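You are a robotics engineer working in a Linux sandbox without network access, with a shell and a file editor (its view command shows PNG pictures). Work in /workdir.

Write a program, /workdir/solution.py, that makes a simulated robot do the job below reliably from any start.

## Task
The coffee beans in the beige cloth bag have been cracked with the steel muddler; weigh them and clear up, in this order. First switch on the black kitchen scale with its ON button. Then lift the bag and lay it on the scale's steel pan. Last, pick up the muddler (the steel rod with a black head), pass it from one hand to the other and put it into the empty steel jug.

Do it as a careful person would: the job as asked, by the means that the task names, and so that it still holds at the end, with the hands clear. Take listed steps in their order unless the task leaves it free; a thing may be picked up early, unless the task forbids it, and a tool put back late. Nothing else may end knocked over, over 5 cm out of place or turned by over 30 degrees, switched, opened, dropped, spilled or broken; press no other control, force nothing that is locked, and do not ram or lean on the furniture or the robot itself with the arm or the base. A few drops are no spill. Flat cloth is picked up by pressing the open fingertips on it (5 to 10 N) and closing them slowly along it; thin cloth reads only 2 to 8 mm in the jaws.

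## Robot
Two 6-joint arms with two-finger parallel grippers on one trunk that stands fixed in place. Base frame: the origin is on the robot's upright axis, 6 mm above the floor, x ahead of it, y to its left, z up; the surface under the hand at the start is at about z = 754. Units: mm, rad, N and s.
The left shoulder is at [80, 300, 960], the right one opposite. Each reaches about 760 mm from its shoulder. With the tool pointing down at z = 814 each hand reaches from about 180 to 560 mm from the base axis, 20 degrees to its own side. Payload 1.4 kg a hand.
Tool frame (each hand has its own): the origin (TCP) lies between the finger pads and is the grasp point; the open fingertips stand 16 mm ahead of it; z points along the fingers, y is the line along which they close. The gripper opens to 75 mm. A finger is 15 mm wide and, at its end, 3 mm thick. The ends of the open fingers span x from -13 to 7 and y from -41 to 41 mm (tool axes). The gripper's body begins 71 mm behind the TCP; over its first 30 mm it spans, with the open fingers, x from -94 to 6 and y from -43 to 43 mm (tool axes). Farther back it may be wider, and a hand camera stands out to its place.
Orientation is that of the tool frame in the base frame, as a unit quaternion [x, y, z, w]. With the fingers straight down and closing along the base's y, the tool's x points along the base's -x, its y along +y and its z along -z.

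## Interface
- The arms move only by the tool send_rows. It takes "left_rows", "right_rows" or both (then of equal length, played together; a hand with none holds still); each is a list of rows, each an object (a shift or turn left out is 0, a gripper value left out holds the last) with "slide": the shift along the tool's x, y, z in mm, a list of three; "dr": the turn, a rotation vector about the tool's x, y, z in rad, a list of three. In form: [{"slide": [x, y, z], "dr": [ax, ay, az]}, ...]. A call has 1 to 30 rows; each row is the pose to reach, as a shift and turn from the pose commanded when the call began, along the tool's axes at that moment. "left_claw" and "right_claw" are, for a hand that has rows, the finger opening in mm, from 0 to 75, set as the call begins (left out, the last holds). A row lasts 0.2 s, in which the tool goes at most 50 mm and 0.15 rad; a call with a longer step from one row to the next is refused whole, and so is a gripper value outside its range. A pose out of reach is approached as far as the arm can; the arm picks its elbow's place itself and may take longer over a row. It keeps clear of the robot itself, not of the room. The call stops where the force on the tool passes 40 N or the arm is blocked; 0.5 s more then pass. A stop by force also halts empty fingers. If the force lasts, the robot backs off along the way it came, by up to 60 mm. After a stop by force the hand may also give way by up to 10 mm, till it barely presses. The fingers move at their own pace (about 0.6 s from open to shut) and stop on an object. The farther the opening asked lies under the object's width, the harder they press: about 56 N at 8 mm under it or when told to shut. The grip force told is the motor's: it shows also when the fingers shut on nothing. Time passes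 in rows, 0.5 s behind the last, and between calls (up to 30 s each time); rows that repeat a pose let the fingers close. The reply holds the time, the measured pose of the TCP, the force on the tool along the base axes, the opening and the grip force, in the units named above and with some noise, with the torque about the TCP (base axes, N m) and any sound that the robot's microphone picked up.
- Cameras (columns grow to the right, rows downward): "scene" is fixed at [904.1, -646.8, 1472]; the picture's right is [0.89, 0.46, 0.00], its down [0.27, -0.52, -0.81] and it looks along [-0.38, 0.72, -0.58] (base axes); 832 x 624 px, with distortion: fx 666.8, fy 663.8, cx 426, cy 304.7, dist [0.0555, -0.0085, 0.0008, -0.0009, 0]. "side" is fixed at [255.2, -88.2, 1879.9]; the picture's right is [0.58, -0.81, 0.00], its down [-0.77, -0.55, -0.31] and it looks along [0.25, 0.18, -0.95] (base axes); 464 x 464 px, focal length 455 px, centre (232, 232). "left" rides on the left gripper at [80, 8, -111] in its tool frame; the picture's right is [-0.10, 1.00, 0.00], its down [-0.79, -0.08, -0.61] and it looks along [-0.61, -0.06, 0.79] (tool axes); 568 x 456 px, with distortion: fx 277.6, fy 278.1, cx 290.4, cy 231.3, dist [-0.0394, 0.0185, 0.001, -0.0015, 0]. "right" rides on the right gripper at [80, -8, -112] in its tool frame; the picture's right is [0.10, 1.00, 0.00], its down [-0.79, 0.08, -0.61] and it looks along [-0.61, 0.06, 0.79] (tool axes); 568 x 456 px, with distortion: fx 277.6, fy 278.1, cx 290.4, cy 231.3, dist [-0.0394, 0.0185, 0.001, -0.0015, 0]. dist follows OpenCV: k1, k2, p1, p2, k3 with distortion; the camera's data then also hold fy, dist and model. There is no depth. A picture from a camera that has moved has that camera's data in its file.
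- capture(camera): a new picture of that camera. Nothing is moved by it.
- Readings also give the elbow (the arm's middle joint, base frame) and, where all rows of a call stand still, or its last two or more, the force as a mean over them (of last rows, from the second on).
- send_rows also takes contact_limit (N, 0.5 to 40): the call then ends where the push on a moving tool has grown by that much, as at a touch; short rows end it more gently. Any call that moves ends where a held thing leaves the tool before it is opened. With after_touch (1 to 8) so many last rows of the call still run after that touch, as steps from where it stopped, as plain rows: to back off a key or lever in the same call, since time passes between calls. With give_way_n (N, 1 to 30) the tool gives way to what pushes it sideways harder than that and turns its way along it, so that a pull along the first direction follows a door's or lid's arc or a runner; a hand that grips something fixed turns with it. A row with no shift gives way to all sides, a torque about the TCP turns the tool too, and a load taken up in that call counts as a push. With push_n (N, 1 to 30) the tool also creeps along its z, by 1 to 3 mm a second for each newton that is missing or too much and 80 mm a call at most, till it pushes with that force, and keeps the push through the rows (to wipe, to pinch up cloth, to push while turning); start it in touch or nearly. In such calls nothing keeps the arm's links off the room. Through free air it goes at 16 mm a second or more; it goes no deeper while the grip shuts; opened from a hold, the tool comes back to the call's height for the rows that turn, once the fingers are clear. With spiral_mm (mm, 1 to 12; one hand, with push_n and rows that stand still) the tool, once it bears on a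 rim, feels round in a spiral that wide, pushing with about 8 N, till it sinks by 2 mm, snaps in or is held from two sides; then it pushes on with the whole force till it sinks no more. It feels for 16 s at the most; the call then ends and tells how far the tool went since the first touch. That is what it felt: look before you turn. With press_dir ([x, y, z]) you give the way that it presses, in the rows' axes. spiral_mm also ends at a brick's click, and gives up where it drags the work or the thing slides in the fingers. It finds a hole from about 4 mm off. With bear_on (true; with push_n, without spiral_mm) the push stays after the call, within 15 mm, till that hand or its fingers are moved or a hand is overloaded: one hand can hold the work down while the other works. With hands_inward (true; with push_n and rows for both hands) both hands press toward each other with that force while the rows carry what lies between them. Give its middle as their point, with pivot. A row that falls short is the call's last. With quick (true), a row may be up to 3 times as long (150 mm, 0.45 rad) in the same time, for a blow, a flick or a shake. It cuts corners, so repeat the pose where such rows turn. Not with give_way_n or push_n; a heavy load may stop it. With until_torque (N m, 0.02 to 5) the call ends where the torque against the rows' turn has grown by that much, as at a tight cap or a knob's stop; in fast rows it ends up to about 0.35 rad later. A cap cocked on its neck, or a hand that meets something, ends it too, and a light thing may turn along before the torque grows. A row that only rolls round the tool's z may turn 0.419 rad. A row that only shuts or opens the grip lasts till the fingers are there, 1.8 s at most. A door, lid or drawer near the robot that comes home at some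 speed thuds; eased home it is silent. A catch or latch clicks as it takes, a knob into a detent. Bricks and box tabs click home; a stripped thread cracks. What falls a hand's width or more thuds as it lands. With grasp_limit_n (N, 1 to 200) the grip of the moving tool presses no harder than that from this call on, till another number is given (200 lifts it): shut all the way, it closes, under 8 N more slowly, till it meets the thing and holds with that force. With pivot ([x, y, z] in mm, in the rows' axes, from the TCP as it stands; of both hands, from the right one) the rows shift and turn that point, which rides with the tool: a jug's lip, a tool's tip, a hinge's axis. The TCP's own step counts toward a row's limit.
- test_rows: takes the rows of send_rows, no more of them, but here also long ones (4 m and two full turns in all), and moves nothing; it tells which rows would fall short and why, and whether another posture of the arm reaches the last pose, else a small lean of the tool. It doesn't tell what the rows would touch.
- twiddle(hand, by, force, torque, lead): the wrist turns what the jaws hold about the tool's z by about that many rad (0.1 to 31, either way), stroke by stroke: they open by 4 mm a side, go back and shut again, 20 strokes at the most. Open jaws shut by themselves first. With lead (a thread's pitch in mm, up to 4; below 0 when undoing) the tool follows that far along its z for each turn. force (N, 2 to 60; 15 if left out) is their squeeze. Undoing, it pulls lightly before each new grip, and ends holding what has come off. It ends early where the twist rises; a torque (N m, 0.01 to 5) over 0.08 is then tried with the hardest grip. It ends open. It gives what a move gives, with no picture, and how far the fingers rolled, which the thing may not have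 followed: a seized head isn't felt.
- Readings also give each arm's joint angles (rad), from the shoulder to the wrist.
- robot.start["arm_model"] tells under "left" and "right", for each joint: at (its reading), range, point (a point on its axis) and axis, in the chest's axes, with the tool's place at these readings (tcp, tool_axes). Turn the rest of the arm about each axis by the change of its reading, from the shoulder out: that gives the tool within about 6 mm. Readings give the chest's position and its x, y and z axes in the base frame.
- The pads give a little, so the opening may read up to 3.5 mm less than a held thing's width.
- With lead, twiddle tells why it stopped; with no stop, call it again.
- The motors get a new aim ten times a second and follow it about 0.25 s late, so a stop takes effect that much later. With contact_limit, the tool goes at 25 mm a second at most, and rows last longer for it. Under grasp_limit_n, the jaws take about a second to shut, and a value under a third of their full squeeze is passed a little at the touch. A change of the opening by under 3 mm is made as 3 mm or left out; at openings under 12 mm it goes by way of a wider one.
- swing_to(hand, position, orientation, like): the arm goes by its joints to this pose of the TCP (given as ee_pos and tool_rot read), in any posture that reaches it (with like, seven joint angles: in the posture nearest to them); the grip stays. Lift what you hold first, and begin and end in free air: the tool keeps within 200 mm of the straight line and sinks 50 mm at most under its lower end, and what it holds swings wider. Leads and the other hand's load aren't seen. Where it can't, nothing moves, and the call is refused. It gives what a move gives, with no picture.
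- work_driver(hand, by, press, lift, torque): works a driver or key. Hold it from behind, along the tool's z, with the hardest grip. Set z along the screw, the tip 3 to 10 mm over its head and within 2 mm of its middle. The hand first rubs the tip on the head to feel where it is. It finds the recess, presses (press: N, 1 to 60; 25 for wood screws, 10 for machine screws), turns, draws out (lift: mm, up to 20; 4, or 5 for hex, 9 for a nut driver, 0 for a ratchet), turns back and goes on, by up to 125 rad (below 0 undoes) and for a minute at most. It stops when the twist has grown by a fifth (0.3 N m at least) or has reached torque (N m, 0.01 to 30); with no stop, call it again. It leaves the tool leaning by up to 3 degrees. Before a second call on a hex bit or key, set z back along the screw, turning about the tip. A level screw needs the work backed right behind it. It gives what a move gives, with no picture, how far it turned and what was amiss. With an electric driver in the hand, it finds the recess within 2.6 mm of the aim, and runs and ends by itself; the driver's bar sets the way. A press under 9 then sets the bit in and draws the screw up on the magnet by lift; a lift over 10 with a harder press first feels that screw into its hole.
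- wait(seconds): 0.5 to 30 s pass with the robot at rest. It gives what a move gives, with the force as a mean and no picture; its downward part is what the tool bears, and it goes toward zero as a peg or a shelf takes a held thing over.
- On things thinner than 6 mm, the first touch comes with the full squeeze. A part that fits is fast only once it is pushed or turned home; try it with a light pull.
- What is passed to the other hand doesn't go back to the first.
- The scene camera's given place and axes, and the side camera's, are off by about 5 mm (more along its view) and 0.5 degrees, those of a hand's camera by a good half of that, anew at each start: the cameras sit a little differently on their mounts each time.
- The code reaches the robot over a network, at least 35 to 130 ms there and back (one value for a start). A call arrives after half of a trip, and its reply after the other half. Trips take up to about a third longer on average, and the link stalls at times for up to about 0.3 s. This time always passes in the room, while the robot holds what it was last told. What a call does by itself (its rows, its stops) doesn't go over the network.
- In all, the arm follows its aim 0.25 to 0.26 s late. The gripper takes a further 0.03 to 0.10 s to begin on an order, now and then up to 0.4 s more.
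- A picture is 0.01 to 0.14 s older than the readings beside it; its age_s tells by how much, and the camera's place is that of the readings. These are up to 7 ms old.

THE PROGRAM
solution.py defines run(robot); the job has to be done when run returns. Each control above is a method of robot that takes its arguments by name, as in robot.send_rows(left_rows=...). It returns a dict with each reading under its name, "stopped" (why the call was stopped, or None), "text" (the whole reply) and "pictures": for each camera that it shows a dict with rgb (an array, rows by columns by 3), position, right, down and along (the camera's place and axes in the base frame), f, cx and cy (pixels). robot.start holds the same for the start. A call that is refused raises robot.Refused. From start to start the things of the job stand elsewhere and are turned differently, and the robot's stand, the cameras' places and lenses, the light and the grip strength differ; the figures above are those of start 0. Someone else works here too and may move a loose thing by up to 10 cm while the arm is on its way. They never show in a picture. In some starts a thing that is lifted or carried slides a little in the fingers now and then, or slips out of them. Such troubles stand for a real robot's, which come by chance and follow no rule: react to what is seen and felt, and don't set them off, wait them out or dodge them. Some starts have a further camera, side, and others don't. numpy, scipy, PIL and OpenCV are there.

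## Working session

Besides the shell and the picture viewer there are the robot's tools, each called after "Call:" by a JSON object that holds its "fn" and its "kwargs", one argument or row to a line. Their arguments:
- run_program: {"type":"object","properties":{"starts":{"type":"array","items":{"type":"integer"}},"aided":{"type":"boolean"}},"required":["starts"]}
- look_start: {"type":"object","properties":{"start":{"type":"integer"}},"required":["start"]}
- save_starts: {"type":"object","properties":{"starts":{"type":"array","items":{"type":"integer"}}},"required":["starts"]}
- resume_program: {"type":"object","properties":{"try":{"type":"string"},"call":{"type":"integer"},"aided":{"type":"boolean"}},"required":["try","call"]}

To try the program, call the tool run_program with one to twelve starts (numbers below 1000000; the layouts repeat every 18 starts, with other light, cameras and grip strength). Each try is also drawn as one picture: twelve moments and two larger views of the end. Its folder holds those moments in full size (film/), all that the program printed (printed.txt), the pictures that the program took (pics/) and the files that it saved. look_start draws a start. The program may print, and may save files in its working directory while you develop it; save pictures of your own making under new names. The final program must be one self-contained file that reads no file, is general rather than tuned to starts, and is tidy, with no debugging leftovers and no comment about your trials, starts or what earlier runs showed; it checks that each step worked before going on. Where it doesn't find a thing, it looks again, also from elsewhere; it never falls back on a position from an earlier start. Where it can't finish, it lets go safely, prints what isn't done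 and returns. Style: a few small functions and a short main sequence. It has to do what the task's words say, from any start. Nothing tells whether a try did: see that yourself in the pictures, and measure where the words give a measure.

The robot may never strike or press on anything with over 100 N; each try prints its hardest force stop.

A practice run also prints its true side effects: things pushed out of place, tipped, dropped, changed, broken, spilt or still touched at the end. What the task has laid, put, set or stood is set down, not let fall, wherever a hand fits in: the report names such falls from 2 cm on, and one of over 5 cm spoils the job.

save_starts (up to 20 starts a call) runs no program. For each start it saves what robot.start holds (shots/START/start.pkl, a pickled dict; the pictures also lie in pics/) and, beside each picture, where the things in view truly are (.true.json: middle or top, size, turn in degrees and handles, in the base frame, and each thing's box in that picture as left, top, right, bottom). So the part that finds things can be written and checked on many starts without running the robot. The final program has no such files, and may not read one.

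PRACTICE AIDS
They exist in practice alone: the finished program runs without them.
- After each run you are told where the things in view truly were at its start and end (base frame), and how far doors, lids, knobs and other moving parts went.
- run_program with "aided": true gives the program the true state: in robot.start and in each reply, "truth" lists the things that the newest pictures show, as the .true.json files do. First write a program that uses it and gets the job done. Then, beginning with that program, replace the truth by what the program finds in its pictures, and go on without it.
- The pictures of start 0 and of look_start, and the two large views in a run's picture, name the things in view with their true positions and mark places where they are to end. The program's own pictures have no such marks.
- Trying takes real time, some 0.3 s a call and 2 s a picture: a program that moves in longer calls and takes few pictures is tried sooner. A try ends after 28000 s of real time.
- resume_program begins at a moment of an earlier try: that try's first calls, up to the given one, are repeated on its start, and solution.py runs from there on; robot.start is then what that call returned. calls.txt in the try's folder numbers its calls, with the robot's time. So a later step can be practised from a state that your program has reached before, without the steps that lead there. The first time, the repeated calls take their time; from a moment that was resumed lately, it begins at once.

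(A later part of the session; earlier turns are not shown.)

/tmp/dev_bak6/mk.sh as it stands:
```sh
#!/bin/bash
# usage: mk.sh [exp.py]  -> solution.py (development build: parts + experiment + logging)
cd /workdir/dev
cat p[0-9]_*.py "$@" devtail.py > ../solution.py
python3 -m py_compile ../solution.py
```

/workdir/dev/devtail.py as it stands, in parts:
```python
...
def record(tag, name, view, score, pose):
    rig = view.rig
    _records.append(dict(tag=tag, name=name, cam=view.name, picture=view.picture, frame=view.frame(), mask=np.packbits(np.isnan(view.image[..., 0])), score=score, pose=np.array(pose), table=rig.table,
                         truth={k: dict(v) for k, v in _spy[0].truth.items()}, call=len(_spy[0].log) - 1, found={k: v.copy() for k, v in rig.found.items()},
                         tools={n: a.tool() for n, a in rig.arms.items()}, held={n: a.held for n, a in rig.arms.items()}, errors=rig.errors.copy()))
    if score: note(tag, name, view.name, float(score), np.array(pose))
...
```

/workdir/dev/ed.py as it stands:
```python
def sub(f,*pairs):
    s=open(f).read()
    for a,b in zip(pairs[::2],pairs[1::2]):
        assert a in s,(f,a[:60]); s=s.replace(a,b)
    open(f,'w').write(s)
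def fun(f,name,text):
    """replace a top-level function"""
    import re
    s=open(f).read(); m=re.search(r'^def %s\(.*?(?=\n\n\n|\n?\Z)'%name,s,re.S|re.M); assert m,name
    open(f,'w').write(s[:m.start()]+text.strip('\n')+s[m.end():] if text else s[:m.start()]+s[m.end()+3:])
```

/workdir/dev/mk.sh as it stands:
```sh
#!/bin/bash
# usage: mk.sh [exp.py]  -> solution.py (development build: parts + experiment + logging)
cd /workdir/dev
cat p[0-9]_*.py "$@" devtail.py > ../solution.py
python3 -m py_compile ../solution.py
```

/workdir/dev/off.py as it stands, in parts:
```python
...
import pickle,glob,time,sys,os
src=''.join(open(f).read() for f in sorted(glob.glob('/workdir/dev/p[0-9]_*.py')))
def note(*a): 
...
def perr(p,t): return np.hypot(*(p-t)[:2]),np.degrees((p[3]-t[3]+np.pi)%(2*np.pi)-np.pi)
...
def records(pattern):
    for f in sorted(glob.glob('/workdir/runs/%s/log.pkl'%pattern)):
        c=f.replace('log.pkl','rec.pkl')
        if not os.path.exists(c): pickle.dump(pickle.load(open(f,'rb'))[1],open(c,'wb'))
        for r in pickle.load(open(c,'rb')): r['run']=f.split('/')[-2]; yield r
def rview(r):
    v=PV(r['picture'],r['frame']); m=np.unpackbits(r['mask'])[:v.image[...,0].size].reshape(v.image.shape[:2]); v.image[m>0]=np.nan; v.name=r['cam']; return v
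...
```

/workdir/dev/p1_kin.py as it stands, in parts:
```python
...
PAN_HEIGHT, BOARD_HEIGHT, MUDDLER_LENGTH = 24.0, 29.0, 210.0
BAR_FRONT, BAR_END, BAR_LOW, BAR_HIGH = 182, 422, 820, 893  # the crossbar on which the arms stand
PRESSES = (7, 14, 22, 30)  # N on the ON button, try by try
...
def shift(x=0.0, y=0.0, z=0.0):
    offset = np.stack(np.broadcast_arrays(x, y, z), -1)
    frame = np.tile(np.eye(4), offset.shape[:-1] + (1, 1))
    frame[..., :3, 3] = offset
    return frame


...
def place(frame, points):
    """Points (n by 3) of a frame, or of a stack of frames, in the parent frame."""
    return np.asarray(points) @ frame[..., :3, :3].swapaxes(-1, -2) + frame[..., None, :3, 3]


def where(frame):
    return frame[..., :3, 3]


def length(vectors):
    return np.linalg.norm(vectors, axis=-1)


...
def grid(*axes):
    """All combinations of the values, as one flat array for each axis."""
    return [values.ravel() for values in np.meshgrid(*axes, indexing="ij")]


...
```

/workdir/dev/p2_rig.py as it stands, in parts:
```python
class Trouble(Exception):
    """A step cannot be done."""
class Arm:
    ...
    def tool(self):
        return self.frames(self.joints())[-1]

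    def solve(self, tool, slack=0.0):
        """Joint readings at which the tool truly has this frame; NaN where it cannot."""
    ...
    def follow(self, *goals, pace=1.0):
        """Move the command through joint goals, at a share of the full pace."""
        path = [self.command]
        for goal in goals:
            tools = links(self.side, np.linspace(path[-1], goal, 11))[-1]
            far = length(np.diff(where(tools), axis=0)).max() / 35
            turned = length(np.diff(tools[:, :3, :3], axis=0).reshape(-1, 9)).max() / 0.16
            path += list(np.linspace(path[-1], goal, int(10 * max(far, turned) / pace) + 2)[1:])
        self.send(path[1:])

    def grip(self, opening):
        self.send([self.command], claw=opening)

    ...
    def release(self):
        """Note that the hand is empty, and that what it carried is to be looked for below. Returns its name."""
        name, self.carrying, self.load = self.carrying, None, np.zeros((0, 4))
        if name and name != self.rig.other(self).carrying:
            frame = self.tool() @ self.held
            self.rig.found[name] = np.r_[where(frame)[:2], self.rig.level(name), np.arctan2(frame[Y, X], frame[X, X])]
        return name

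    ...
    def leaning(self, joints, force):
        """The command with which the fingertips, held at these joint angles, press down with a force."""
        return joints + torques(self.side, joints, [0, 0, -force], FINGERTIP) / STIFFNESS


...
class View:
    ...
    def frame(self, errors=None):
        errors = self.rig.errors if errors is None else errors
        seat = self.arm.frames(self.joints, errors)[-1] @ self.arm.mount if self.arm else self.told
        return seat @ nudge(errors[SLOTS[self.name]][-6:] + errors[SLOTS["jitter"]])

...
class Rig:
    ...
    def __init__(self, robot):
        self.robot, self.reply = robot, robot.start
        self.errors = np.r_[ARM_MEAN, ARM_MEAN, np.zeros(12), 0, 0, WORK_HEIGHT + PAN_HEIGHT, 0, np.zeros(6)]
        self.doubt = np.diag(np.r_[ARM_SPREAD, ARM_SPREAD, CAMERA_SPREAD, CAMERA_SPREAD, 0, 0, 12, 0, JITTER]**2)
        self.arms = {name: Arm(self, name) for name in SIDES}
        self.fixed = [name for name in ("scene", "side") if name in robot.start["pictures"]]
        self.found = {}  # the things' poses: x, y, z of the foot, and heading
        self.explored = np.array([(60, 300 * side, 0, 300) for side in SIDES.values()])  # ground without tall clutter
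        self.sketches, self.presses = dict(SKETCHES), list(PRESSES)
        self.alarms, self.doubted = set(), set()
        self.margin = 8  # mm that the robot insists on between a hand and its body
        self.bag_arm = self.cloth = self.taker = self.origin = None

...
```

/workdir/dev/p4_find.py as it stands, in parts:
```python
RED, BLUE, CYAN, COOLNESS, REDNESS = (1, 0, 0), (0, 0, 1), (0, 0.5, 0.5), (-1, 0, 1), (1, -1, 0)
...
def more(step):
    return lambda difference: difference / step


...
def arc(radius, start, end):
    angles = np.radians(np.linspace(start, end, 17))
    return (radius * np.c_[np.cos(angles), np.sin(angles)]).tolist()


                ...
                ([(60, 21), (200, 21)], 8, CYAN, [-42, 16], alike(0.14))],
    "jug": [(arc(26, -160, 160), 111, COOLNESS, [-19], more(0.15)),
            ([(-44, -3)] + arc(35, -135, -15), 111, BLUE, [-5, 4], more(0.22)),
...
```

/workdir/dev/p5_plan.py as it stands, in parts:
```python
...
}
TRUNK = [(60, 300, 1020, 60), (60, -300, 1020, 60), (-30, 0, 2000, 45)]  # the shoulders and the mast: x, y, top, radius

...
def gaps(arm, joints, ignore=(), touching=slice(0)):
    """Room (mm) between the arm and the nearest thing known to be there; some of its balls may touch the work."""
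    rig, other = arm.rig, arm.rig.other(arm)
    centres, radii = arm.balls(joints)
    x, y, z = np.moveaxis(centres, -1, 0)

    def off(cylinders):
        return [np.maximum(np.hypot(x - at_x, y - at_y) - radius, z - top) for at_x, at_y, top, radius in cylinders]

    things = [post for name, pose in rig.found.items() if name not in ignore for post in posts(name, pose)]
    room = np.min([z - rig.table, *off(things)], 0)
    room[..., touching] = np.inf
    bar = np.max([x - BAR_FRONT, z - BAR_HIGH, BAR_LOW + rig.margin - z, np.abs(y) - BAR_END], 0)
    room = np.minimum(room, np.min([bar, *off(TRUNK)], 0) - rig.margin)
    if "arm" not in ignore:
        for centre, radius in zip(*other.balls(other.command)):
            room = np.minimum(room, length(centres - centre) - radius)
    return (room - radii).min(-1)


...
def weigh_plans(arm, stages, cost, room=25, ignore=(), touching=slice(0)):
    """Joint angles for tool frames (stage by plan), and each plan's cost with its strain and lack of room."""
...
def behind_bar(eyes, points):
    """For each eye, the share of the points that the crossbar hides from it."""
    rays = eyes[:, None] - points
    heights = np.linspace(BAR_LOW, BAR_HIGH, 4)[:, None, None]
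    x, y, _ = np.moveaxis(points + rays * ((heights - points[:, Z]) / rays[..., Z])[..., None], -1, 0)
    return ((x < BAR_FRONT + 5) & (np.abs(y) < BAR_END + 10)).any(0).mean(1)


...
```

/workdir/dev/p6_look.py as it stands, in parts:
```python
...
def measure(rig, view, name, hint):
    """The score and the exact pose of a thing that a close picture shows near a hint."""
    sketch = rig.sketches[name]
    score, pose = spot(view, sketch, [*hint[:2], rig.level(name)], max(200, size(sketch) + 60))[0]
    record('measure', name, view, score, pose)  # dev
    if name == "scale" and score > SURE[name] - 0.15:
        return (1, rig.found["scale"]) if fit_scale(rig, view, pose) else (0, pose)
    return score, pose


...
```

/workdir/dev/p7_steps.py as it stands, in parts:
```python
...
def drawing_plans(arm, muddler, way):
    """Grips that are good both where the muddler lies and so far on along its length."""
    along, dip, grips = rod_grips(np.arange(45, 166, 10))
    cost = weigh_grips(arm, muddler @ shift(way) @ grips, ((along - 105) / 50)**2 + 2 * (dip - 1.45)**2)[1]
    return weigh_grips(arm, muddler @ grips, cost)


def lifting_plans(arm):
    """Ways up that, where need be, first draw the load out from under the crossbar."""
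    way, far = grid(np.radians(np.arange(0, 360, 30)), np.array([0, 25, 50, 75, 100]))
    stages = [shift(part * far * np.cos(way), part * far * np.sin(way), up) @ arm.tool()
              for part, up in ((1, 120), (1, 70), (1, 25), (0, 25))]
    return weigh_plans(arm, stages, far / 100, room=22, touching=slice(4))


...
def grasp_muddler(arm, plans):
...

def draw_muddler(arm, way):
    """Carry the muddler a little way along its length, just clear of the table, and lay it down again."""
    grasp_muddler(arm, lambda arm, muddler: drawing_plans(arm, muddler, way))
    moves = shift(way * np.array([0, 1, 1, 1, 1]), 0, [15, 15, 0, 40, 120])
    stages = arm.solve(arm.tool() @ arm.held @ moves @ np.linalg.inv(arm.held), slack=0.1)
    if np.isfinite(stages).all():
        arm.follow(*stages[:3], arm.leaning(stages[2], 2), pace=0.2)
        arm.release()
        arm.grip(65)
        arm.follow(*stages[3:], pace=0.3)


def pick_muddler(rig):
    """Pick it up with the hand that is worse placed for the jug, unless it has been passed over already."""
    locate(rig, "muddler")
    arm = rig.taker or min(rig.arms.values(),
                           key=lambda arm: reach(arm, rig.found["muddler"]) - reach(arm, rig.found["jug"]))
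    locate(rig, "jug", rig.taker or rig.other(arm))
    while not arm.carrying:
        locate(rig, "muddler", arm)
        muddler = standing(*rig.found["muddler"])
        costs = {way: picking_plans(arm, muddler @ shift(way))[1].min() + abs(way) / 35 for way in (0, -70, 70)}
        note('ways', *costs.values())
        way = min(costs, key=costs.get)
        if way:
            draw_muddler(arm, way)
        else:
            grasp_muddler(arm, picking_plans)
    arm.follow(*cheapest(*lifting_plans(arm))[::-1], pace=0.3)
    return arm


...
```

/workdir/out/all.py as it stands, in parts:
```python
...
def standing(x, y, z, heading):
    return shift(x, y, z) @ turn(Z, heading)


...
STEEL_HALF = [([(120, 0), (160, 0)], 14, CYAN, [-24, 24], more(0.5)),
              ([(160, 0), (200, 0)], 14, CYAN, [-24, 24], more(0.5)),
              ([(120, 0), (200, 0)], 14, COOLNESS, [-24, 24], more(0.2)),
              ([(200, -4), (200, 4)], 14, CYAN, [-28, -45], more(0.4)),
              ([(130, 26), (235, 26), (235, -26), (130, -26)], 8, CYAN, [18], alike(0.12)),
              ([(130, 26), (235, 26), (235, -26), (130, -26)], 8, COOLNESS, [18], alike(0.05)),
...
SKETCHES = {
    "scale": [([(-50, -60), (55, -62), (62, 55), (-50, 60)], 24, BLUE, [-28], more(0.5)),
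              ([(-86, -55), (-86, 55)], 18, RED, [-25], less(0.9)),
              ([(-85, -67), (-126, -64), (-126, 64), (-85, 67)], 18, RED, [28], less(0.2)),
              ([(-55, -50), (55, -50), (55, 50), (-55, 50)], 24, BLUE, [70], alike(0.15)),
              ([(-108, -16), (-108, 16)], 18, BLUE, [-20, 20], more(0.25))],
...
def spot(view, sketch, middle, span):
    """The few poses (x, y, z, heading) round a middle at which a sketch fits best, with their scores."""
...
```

```bash
cd /workdir/dev && cat > /tmp/e.py <<'E'
import sys; sys.path.insert(0,'/workdir/dev')
from ed import *
sub('p1_kin.py','182, 422, 820, 893','165, 435, 795, 860')
sub('p2_rig.py','self.margin = 8  # mm that the robot insists on between a hand and its body','self.margin = 5  # mm between a hand and the robot\'s body',
'''        path = [self.command]
        for goal in goals:
''','''        if np.isnan(goals).any():
            raise Trouble("out of reach")
        path = [self.command]
        for goal in goals:
''')
sub('p5_plan.py','BAR_LOW + rig.margin - z','BAR_LOW - z','(60, 300, 1020, 60), (60, -300, 1020, 60)','(60, 300, 1020, 65), (60, -300, 1020, 65)',
'(x < BAR_FRONT + 5) & (np.abs(y) < BAR_END + 10)','(x < BAR_FRONT + 5) & (np.abs(y) < BAR_END + 5)')
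fun('p7_steps.py','lifting_plans','''
def lifting_plans(arm):
    """Ways up that, where need be, first draw the load out from under the crossbar."""
    way, far = grid(np.radians(np.arange(0, 360, 30)), np.array([0, 25, 50, 75, 100]))
    stages = np.array([shift(far * np.cos(way), far * np.sin(way), up) @ arm.tool() for up in (3, 35, 75, 120)])
    return arm.solve(stages, slack=0.1), weigh_plans(arm, stages[1:], far / 100, room=20)[1]
''')
fun('p7_steps.py','draw_muddler','''
def draw_muddler(arm, way):
    """Carry the muddler a little way along its length, just clear of the table, and let go of it there."""
    grasp_muddler(arm, lambda arm, muddler: drawing_plans(arm, muddler, way))
    moves = shift(way * np.array([0, 1, 1, 1, 1]), 0, [3, 3, 0, 40, 120])
    stages = arm.solve(arm.tool() @ arm.held @ moves @ np.linalg.inv(arm.held), slack=0.1)
    arm.follow(*stages[:2], arm.leaning(stages[2], 2), pace=0.2)
    arm.release()
    arm.grip(65)
    arm.follow(*stages[3:], pace=0.3)
''')
sub('p7_steps.py','lifting_plans(arm))[::-1]','lifting_plans(arm))')
E
python3 /tmp/e.py; cat > h7.py <<'E'
from off import *
SH=SKETCHES['muddler'][:8]
for pat in ('020_start42','021_start60','022_start60','023_start60','023_start78'):
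  for r in records(pat):
    if r['tag']!='measure' or r['name']!='muddler': continue
    c=np.array(r['truth']['steel muddler']['centre'])
    if length(c[:2]-[180,-487])>3: continue
    v=rview(r); t=np.array([114.6,-404.8,r['table'],-.9]); err=lambda p: place(np.linalg.inv(standing(*t)),place(standing(*p),[[105,0,0]]))[0,:2]-[105,0]
    s,p=spot(v,SKETCHES['muddler'],r['pose'][:3],60)[0]
    hid=behind_bar(where(v.frame())[None],place(standing(*p),[[8,0,14],[20,0,14]]))[0]
    if s<.5: continue
    s2,p2=spot(v,STEEL_HALF,p[:3],30)[0]; s3,p3=spot(v,SH,p[:3],30)[0]
    print(pat[:3],pat[-2:],r['call'],hid,'%.2f'%s,err(p).round(),'%.2f'%s2,err(p2).round(),'%.2f'%s3,err(p3).round(),np.round([perr(x,t)[1] for x in (p,p2,p3)]))
E
OMP_NUM_THREADS=1 python3 h7.py
```

```text
020 42 36 0.0 0.62 [33. -1.] 0.90 [72.  3.] 0.88 [70.  1.] [-175. -172. -173.]
020 42 38 0.0 0.53 [350. 633.] 0.60 [276. 678.] 0.53 [349. 633.] [23. 52. 21.]
020 42 42 0.0 0.56 [ 361. -252.] 0.66 [ 378. -245.] 0.66 [ 380. -246.] [-158. -157. -158.]
020 42 130 0.0 0.60 [53. -7.] 0.89 [74.  4.] 0.88 [72.  2.] [ 178. -172. -173.]
020 42 136 0.0 0.56 [ 326. -268.] 0.61 [ 348. -215.] 0.63 [ 348. -212.] [-158.  171.  173.]
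020 42 220 0.0 0.61 [38. -2.] 0.90 [73.  5.] 0.89 [71.  2.] [-177. -172. -173.]
020 42 226 0.0 0.58 [ 386. -249.] 0.63 [ 385. -257.] 0.64 [ 365. -256.] [-160. -166. -161.]
020 42 312 0.0 0.60 [36. -3.] 0.90 [74.  4.] 0.89 [72.  1.] [-177. -172. -173.]
020 42 314 0.0 0.51 [345. 630.] 0.61 [276. 678.] 0.53 [345. 630.] [22. 52. 21.]
020 42 318 0.0 0.56 [ 324. -266.] 0.61 [ 348. -213.] 0.61 [ 350. -209.] [-157.  171.  174.]
020 42 404 0.0 0.61 [37. -3.] 0.91 [74.  4.] 0.90 [72.  1.] [-177. -172. -173.]
020 42 410 0.0 0.56 [ 326. -268.] 0.65 [ 364. -257.] 0.66 [ 364. -256.] [-159. -162. -161.]
020 42 444 0.0 0.59 [  17. -628.] 0.63 [   8. -636.] 0.63 [  13. -636.] [84. 79. 82.]
022 60 49 1.0 0.76 [ 6. -6.] 1.00 [-14.  -1.] 1.00 [-14.  -1.] [ 4. -0. -0.]
022 60 135 1.0 0.78 [ 0. -3.] 1.00 [-14.   2.] 1.00 [-14.   2.] [ 3. -3. -2.]
022 60 141 1.0 0.74 [22. -1.] 1.00 [-14.  -0.] 1.00 [-14.  -0.] [-5. -0. -0.]
023 60 52 1.0 0.79 [-0. -5.] 1.00 [-11.   0.] 1.00 [-11.  -0.] [ 3. -2. -2.]
023 60 55 1.0 0.76 [ 4. -3.] 1.00 [-15.  -1.] 1.00 [-14.  -1.] [ 0. -1. -1.]
023 60 139 1.0 0.78 [-1. -4.] 1.00 [-11.   3.] 1.00 [-12.  -0.] [ 2. -5. -2.]
023 60 142 1.0 0.78 [ 4. -3.] 1.00 [-15.  -1.] 1.00 [-15.  -1.] [ 0. -1. -1.]
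023 60 148 1.0 0.78 [-1. -4.] 1.00 [-12.  -0.] 1.00 [-12.  -0.] [ 2. -2. -2.]
023 60 151 1.0 0.75 [ 4. -3.] 1.00 [-15.  -1.] 1.00 [-15.  -1.] [ 1. -1. -1.]
023 60 184 1.0 0.75 [ 3. -3.] 1.00 [-7.  4.] 1.00 [-7.  3.] [ 5. -3. -2.]
023 60 435 0.0 0.55 [-94. 734.] 0.68 [-84. 683.] 0.69 [-73. 742.] [21.  6. 20.]
023 60 444 0.0 0.59 [-115.  383.] 0.85 [-113.  389.] 0.84 [-113.  389.] [134. 143. 143.]
023 60 493 0.0 0.60 [-66. 786.] 0.83 [-47. 789.] 0.84 [-47. 789.] [15. 16. 16.]
023 78 45 1.0 0.78 [ 3. -3.] 1.00 [-13.   4.] 1.00 [-7.  0.] [ 2. -5. -2.]
023 78 48 1.0 0.79 [ 4. -1.] 1.00 [-12.   3.] 1.00 [-12.   2.] [ 0. -2. -2.]
023 78 134 1.0 0.79 [-0. -3.] 1.00 [-12.   1.] 1.00 [-12.   1.] [ 1. -3. -2.]
023 78 137 1.0 0.78 [ 5. -2.] 1.00 [-14.   2.] 1.00 [-11.   1.] [-0. -3. -2.]
023 78 145 1.0 0.80 [-2. -3.] 1.00 [-10.   2.] 1.00 [-10.   1.] [ 3. -3. -2.]
023 78 148 1.0 0.77 [ 3. -1.] 1.00 [-15.   4.] 1.00 [-13.   3.] [ 0. -3. -2.]
023 78 181 1.0 0.76 [ 5. -2.] 1.00 [-11.  -1.] 1.00 [-11.  -0.] [ 1. -0. -0.]
023 78 187 1.0 0.61 [24. -4.] 1.00 [-9. -3.] 1.00 [-9. -3.] [5. 2. 2.]
023 78 194 1.0 0.62 [ 2. -2.] 0.87 [-42.  -7.] 0.84 [-39.  -5.] [4. 6. 6.]
023 78 196 1.0 0.63 [ 2. -1.] 0.85 [-41.  -7.] 0.84 [-38.  -5.] [5. 7. 6.]
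023 78 265 0.0 0.51 [195. 799.] 0.48 [189. 798.] 0.51 [191. 799.] [-180.  180. -180.]
023 78 325 0.0 0.50 [-15. 745.] 0.67 [-17. 738.] 0.67 [-17. 737.] [-143. -147. -147.]
023 78 393 0.0 0.59 [316. 647.] 0.67 [313. 651.] 0.62 [318. 651.] [54. 46. 51.]
023 78 435 1.0 0.51 [-230.  267.] 0.64 [-229.  277.] 0.62 [-232.  257.] [65. 59. 66.]
023 78 444 0.0 0.56 [-51. 749.] 0.77 [-48. 683.] 0.74 [-46. 684.] [19.  8.  8.]
023 78 455 0.0 0.56 [-117.  384.] 0.82 [-116.  394.] 0.81 [-115.  395.] [133. 141. 144.]
023 78 461 1.0 0.81 [ 0. -2.] 1.00 [-6.  2.] 1.00 [-6.  2.] [ 2. -2. -2.]
023 78 463 1.0 0.70 [ 0. -3.] 1.00 [-6. -1.] 1.00 [-7. -0.] [ 1. -1. -1.]
023 78 465 1.0 0.76 [-1. -3.] 0.99 [-6. -1.] 0.99 [-6. -0.] [ 1. -0. -1.]
023 78 467 1.0 0.79 [ 0. -2.] 1.00 [-12.   3.] 1.00 [-12.   2.] [ 1. -3. -2.]
023 78 476 1.0 0.79 [ 0. -3.] 1.00 [-10.   1.] 1.00 [-10.   1.] [ 1. -2. -2.]
023 78 479 1.0 0.76 [ 4. -3.] 1.00 [-14.   2.] 1.00 [-14.   1.] [ 0. -3. -2.]
```

```bash
cd /workdir/dev && cat > /tmp/e.py <<'E'
import sys; sys.path.insert(0,'/workdir/dev')
from ed import *
sub('p4_find.py','''    "jug": [(arc(26''','''    "shaft": [*STEEL_HALF,
              ([(75, 0), (120, 0)], 14, CYAN, [-20, 20], more(0.45)),
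              ([(203, -6), (203, 6)], 18, CYAN, [-13], more(0.8))],
    "jug": [(arc(26''')
sub('p6_look.py','''    record('measure', name, view, score, pose)  # dev
''','''    if name == "muddler" and behind_bar(where(view.frame())[None], place(standing(*pose), [(15, 0, 14)])):
        shaft_score, pose = spot(view, SKETCHES["shaft"], pose[:3], 25)[0]
        score = (score + shaft_score) / 2
    record('measure', name, view, score, pose)  # dev
''')
sub('h7.py',"SH=SKETCHES['muddler'][:8]","SH=SKETCHES['shaft']","if s<.5: continue","if not hid: continue","('020_start42','021_start60',","(","spot(v,SH,p[:3],30)","spot(v,SH,p[:3],25)","'%.2f'%s2,err(p2).round(),","")
E
python3 /tmp/e.py; OMP_NUM_THREADS=1 python3 h7.py;  OMP_NUM_THREADS=1 python3 mock.py 0 18 | cut -c1-200
```

```text
022 60 49 1.0 0.76 [ 6. -6.] 0.93 [-3. -2.] [ 4. -0.  0.]
022 60 135 1.0 0.78 [ 0. -3.] 0.93 [-1.  0.] [ 3. -3. -1.]
022 60 141 1.0 0.74 [22. -1.] 0.92 [-3. -1.] [-5. -0.  0.]
023 60 52 1.0 0.79 [-0. -5.] 0.92 [-1. -1.] [ 3. -2. -0.]
023 60 55 1.0 0.76 [ 4. -3.] 0.94 [-2.  2.] [ 0. -1. -2.]
023 60 139 1.0 0.78 [-1. -4.] 1.00 [-2. -2.] [ 2. -5. -0.]
023 60 142 1.0 0.78 [ 4. -3.] 0.94 [-3.  2.] [ 0. -1. -2.]
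023 60 148 1.0 0.78 [-1. -4.] 1.00 [-2.  0.] [ 2. -2. -2.]
023 60 151 1.0 0.75 [ 4. -3.] 0.94 [-2. -0.] [ 1. -1. -0.]
023 60 184 1.0 0.75 [ 3. -3.] 0.93 [-1.  2.] [ 5. -3. -1.]
023 60 215 1.0 0.18 [-440.  211.] 0.21 [-444.  211.] [-134. -131. -131.]
023 60 248 1.0 0.42 [-333. -154.] 0.55 [-330. -154.] [-114. -122. -119.]
023 60 255 1.0 0.41 [-13.  46.] 0.39 [-16.  45.] [ 3. -0.  3.]
023 60 257 1.0 0.26 [-219.   80.] 0.21 [-220.   74.] [177. 164. 170.]
023 60 291 1.0 0.15 [-143.  -92.] 0.19 [-126.  -79.] [-144. -138. -140.]
023 60 301 0.5 0.37 [-195. -133.] 0.43 [-187. -135.] [147. 133. 146.]
023 60 311 1.0 0.34 [-372. -158.] 0.33 [-329. -198.] [-177. -143. -143.]
023 60 315 1.0 0.33 [-395. -154.] 0.28 [-403. -149.] [-167. -162. -162.]
023 60 359 1.0 0.36 [-222. -306.] 0.33 [-328. -223.] [ -94. -153. -156.]
023 60 361 1.0 0.35 [-221. -300.] 0.34 [-333. -234.] [ -92. -150. -152.]
023 60 368 1.0 0.33 [-427. -120.] 0.31 [-300.    2.] [-92.  -2.  -1.]
023 78 45 1.0 0.78 [ 3. -3.] 0.89 [-1. -0.] [ 2. -5. -1.]
023 78 48 1.0 0.79 [ 4. -1.] 0.95 [-2.  0.] [ 0. -2. -1.]
023 78 134 1.0 0.79 [-0. -3.] 0.97 [-2. -0.] [ 1. -3. -1.]
023 78 137 1.0 0.78 [ 5. -2.] 0.93 [-3.  1.] [-0. -3. -2.]
023 78 145 1.0 0.80 [-2. -3.] 0.97 [-2.  0.] [ 3. -3. -1.]
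023 78 148 1.0 0.77 [ 3. -1.] 0.95 [-4.  1.] [ 0. -3. -1.]
023 78 181 1.0 0.76 [ 5. -2.] 0.90 [-2. -0.] [ 1. -0. -0.]
023 78 184 1.0 0.43 [-597.  -77.] 0.49 [-567.  -74.] [-178. -180. -179.]
023 78 187 1.0 0.61 [24. -4.] 0.88 [-1. -1.] [ 5.  2. -0.]
023 78 194 1.0 0.62 [ 2. -2.] 0.68 [-34.  -5.] [4. 6. 6.]
023 78 196 1.0 0.63 [ 2. -1.] 0.68 [-34.  -4.] [5. 7. 6.]
023 78 217 1.0 0.42 [-235.  261.] 0.50 [-245.  237.] [70. 72. 67.]
023 78 435 1.0 0.51 [-230.  267.] 0.59 [-225.  284.] [65. 59. 59.]
023 78 461 1.0 0.81 [ 0. -2.] 0.88 [-1.  2.] [ 2. -2. -1.]
023 78 463 1.0 0.70 [ 0. -3.] 0.89 [-2.  1.] [ 1. -1. -1.]
023 78 465 1.0 0.76 [-1. -3.] 0.87 [-0.  1.] [ 1. -0. -1.]
023 78 467 1.0 0.79 [ 0. -2.] 0.96 [-2.  1.] [ 1. -3. -1.]
023 78 476 1.0 0.79 [ 0. -3.] 0.96 [-2. -0.] [ 1. -2. -1.]
023 78 479 1.0 0.76 [ 4. -3.] 0.91 [-3.  1.] [ 0. -3. -2.]
 0 11s rows 980 costs [1.1 0.1 1.1 3.2 2.3 0.  1.4 1.1 0.7 1.1 0.1 0.  0.2 0.5 0.2 1.3 1.3] ways 0.1 2.0 2.2; !! view d290 face26 el28; !! view d294 face68 el6; !! Done.
 1 12s rows 1009 costs [1.7 0.1 1.7 3.  1.6 0.  1.7 1.1 0.6 1.1 0.  0.  0.2 0.2 0.2 1.3 1.3] ways 0.0 2.0 2.1; !! view d290 face26 el23; !! view d288 face79 el11; !! Done.
 2 11s rows 973 costs [3.  0.3 3.  1.8 0.2 0.8 2.9 0.9 1.  0.9 0.8 0.4 0.  0.4 0.  1.5 1.5] ways 0.8 inf 2.0; !! view d263 face49 el32; !! view d279 face63 el29; !! Done.
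 3 12s rows 1002 costs [1.1 0.  1.1 2.5 0.7 0.2 1.5 1.  0.7 1.  0.  0.  0.2 0.2 0.2 1.3 1.3] ways 0.0 2.0 2.1; !! view d290 face26 el30; !! view d298 face73 el11; !! Done.
 4 12s rows 1029 costs [1.1 0.1 1.1 3.3 2.6 0.  1.3 1.  0.7 1.  0.  0.  0.3 0.3 0.3 1.4 1.4] ways 0.0 2.0 2.1; !! view d290 face26 el30; !! view d277 face72 el18; !! Done.
 5 12s rows 1062 costs [1.1 0.1 1.1 3.1 1.9 0.2 1.4 1.  0.7 1.  0.  0.  0.2 0.3 0.2 1.3 1.3] ways 0.0 2.0 2.1; !! view d290 face26 el30; !! view d298 face74 el17; !! Done.
 6 11s rows 899 costs [1.6 0.1 1.6 2.4 0.6 0.2 1.7 2.4 0.8 2.4 0.8 0.9 0.1 0.2 0.1 1.5 1.5] ways 0.8 inf 2.3; !! view d278 face38 el41; !! view d299 face75 el11; !! Done.
 7 12s rows 973 costs [1.1 0.1 1.1 3.4 2.8 0.  1.5 1.  0.6 1.  0.  0.  0.2 0.3 0.2 1.3 1.3] ways 0.0 2.0 2.1; !! view d289 face26 el30; !! view d283 face67 el18; !! Done.
 8 11s rows 877 costs [1.9 1.8 1.9 1.7 0.2 0.1 1.8 1.1 0.7 3.3 2.2 0.3 0.4 4.7 0.4 1.5 1.5] ways 2.2 2.5 inf; !! view d290 face26 el30; !! view d510 face28 el11; !! Done.
 9 11s rows 886 costs [1.3 0.1 1.3 2.5 0.6 0.2 1.7 1.  1.2 1.  0.5 0.4 0.  0.4 0.  1.7 1.7] ways 0.5 inf 2.0; !! view d264 face49 el32; !! view d283 face68 el18; !! Done.
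10 12s rows 965 costs [1.3 0.  1.3 3.  1.3 0.1 1.6 1.1 0.7 1.1 0.  0.  0.3 0.4 0.3 1.4 1.4] ways 0.0 2.0 2.1; !! view d290 face26 el30; !! view d286 face68 el17; !! Done.
11 12s rows 1015 costs [1.2 0.  1.2 2.7 0.9 0.1 1.7 0.9 0.8 0.9 0.7 0.4 0.1 0.3 0.1 1.4 1.4] ways 0.7 2.8 2.0; !! view d278 face38 el41; !! view d290 face69 el17; !! Done.
12 12s rows 938 costs [1.4 0.  1.4 3.1 1.6 0.  1.3 1.  0.7 1.  0.  0.  0.2 0.7 0.2 1.2 1.2] ways 0.0 2.0 2.1; !! view d290 face26 el30; !! view d301 face73 el6; !! Done.
13 12s rows 997 costs [1.1 0.1 1.1 3.1 1.6 0.  1.6 1.1 0.7 1.1 0.1 0.1 0.  2.  0.  1.4 1.4] ways 0.1 2.1 2.3; !! view d278 face38 el18; !! view d431 face67 el-2; !! Done.
14 12s rows 961 costs [1.1 0.  1.1 3.1 1.4 0.  1.4 1.1 0.7 1.1 0.1 0.  0.3 0.4 0.3 1.3 1.3] ways 0.1 2.0 2.2; !! view d290 face26 el28; !! view d287 face80 el6; !! Done.
15 12s rows 913 costs [1.2 0.  1.2 3.4 2.5 0.1 1.6 0.9 1.  0.9 0.1 0.  0.2 0.4 0.2 1.5 1.5] ways 0.1 2.5 2.0; !! view d278 face38 el40; !! view d283 face69 el11; !! Done.
16 11s rows 939 costs [1.3 0.1 1.3 2.5 0.8 0.3 1.5 0.9 2.5 0.9 0.3 0.1 0.  0.3 0.  2.5 2.5] ways 0.3 4.8 2.0; !! view d246 face62 el25; !! view d279 face71 el11; !! Done.
17 12s rows 999 costs [1.1 0.1 1.1 3.2 2.3 0.  1.4 1.4 0.7 1.4 0.1 0.  0.  0.8 0.  1.5 1.5] ways 0.1 2.1 2.4; !! view d278 face38 el31; !! view d336 face66 el21; !! Done.
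```

```bash
cd /workdir/dev && ./mk.sh
```

```text
(no output)
```

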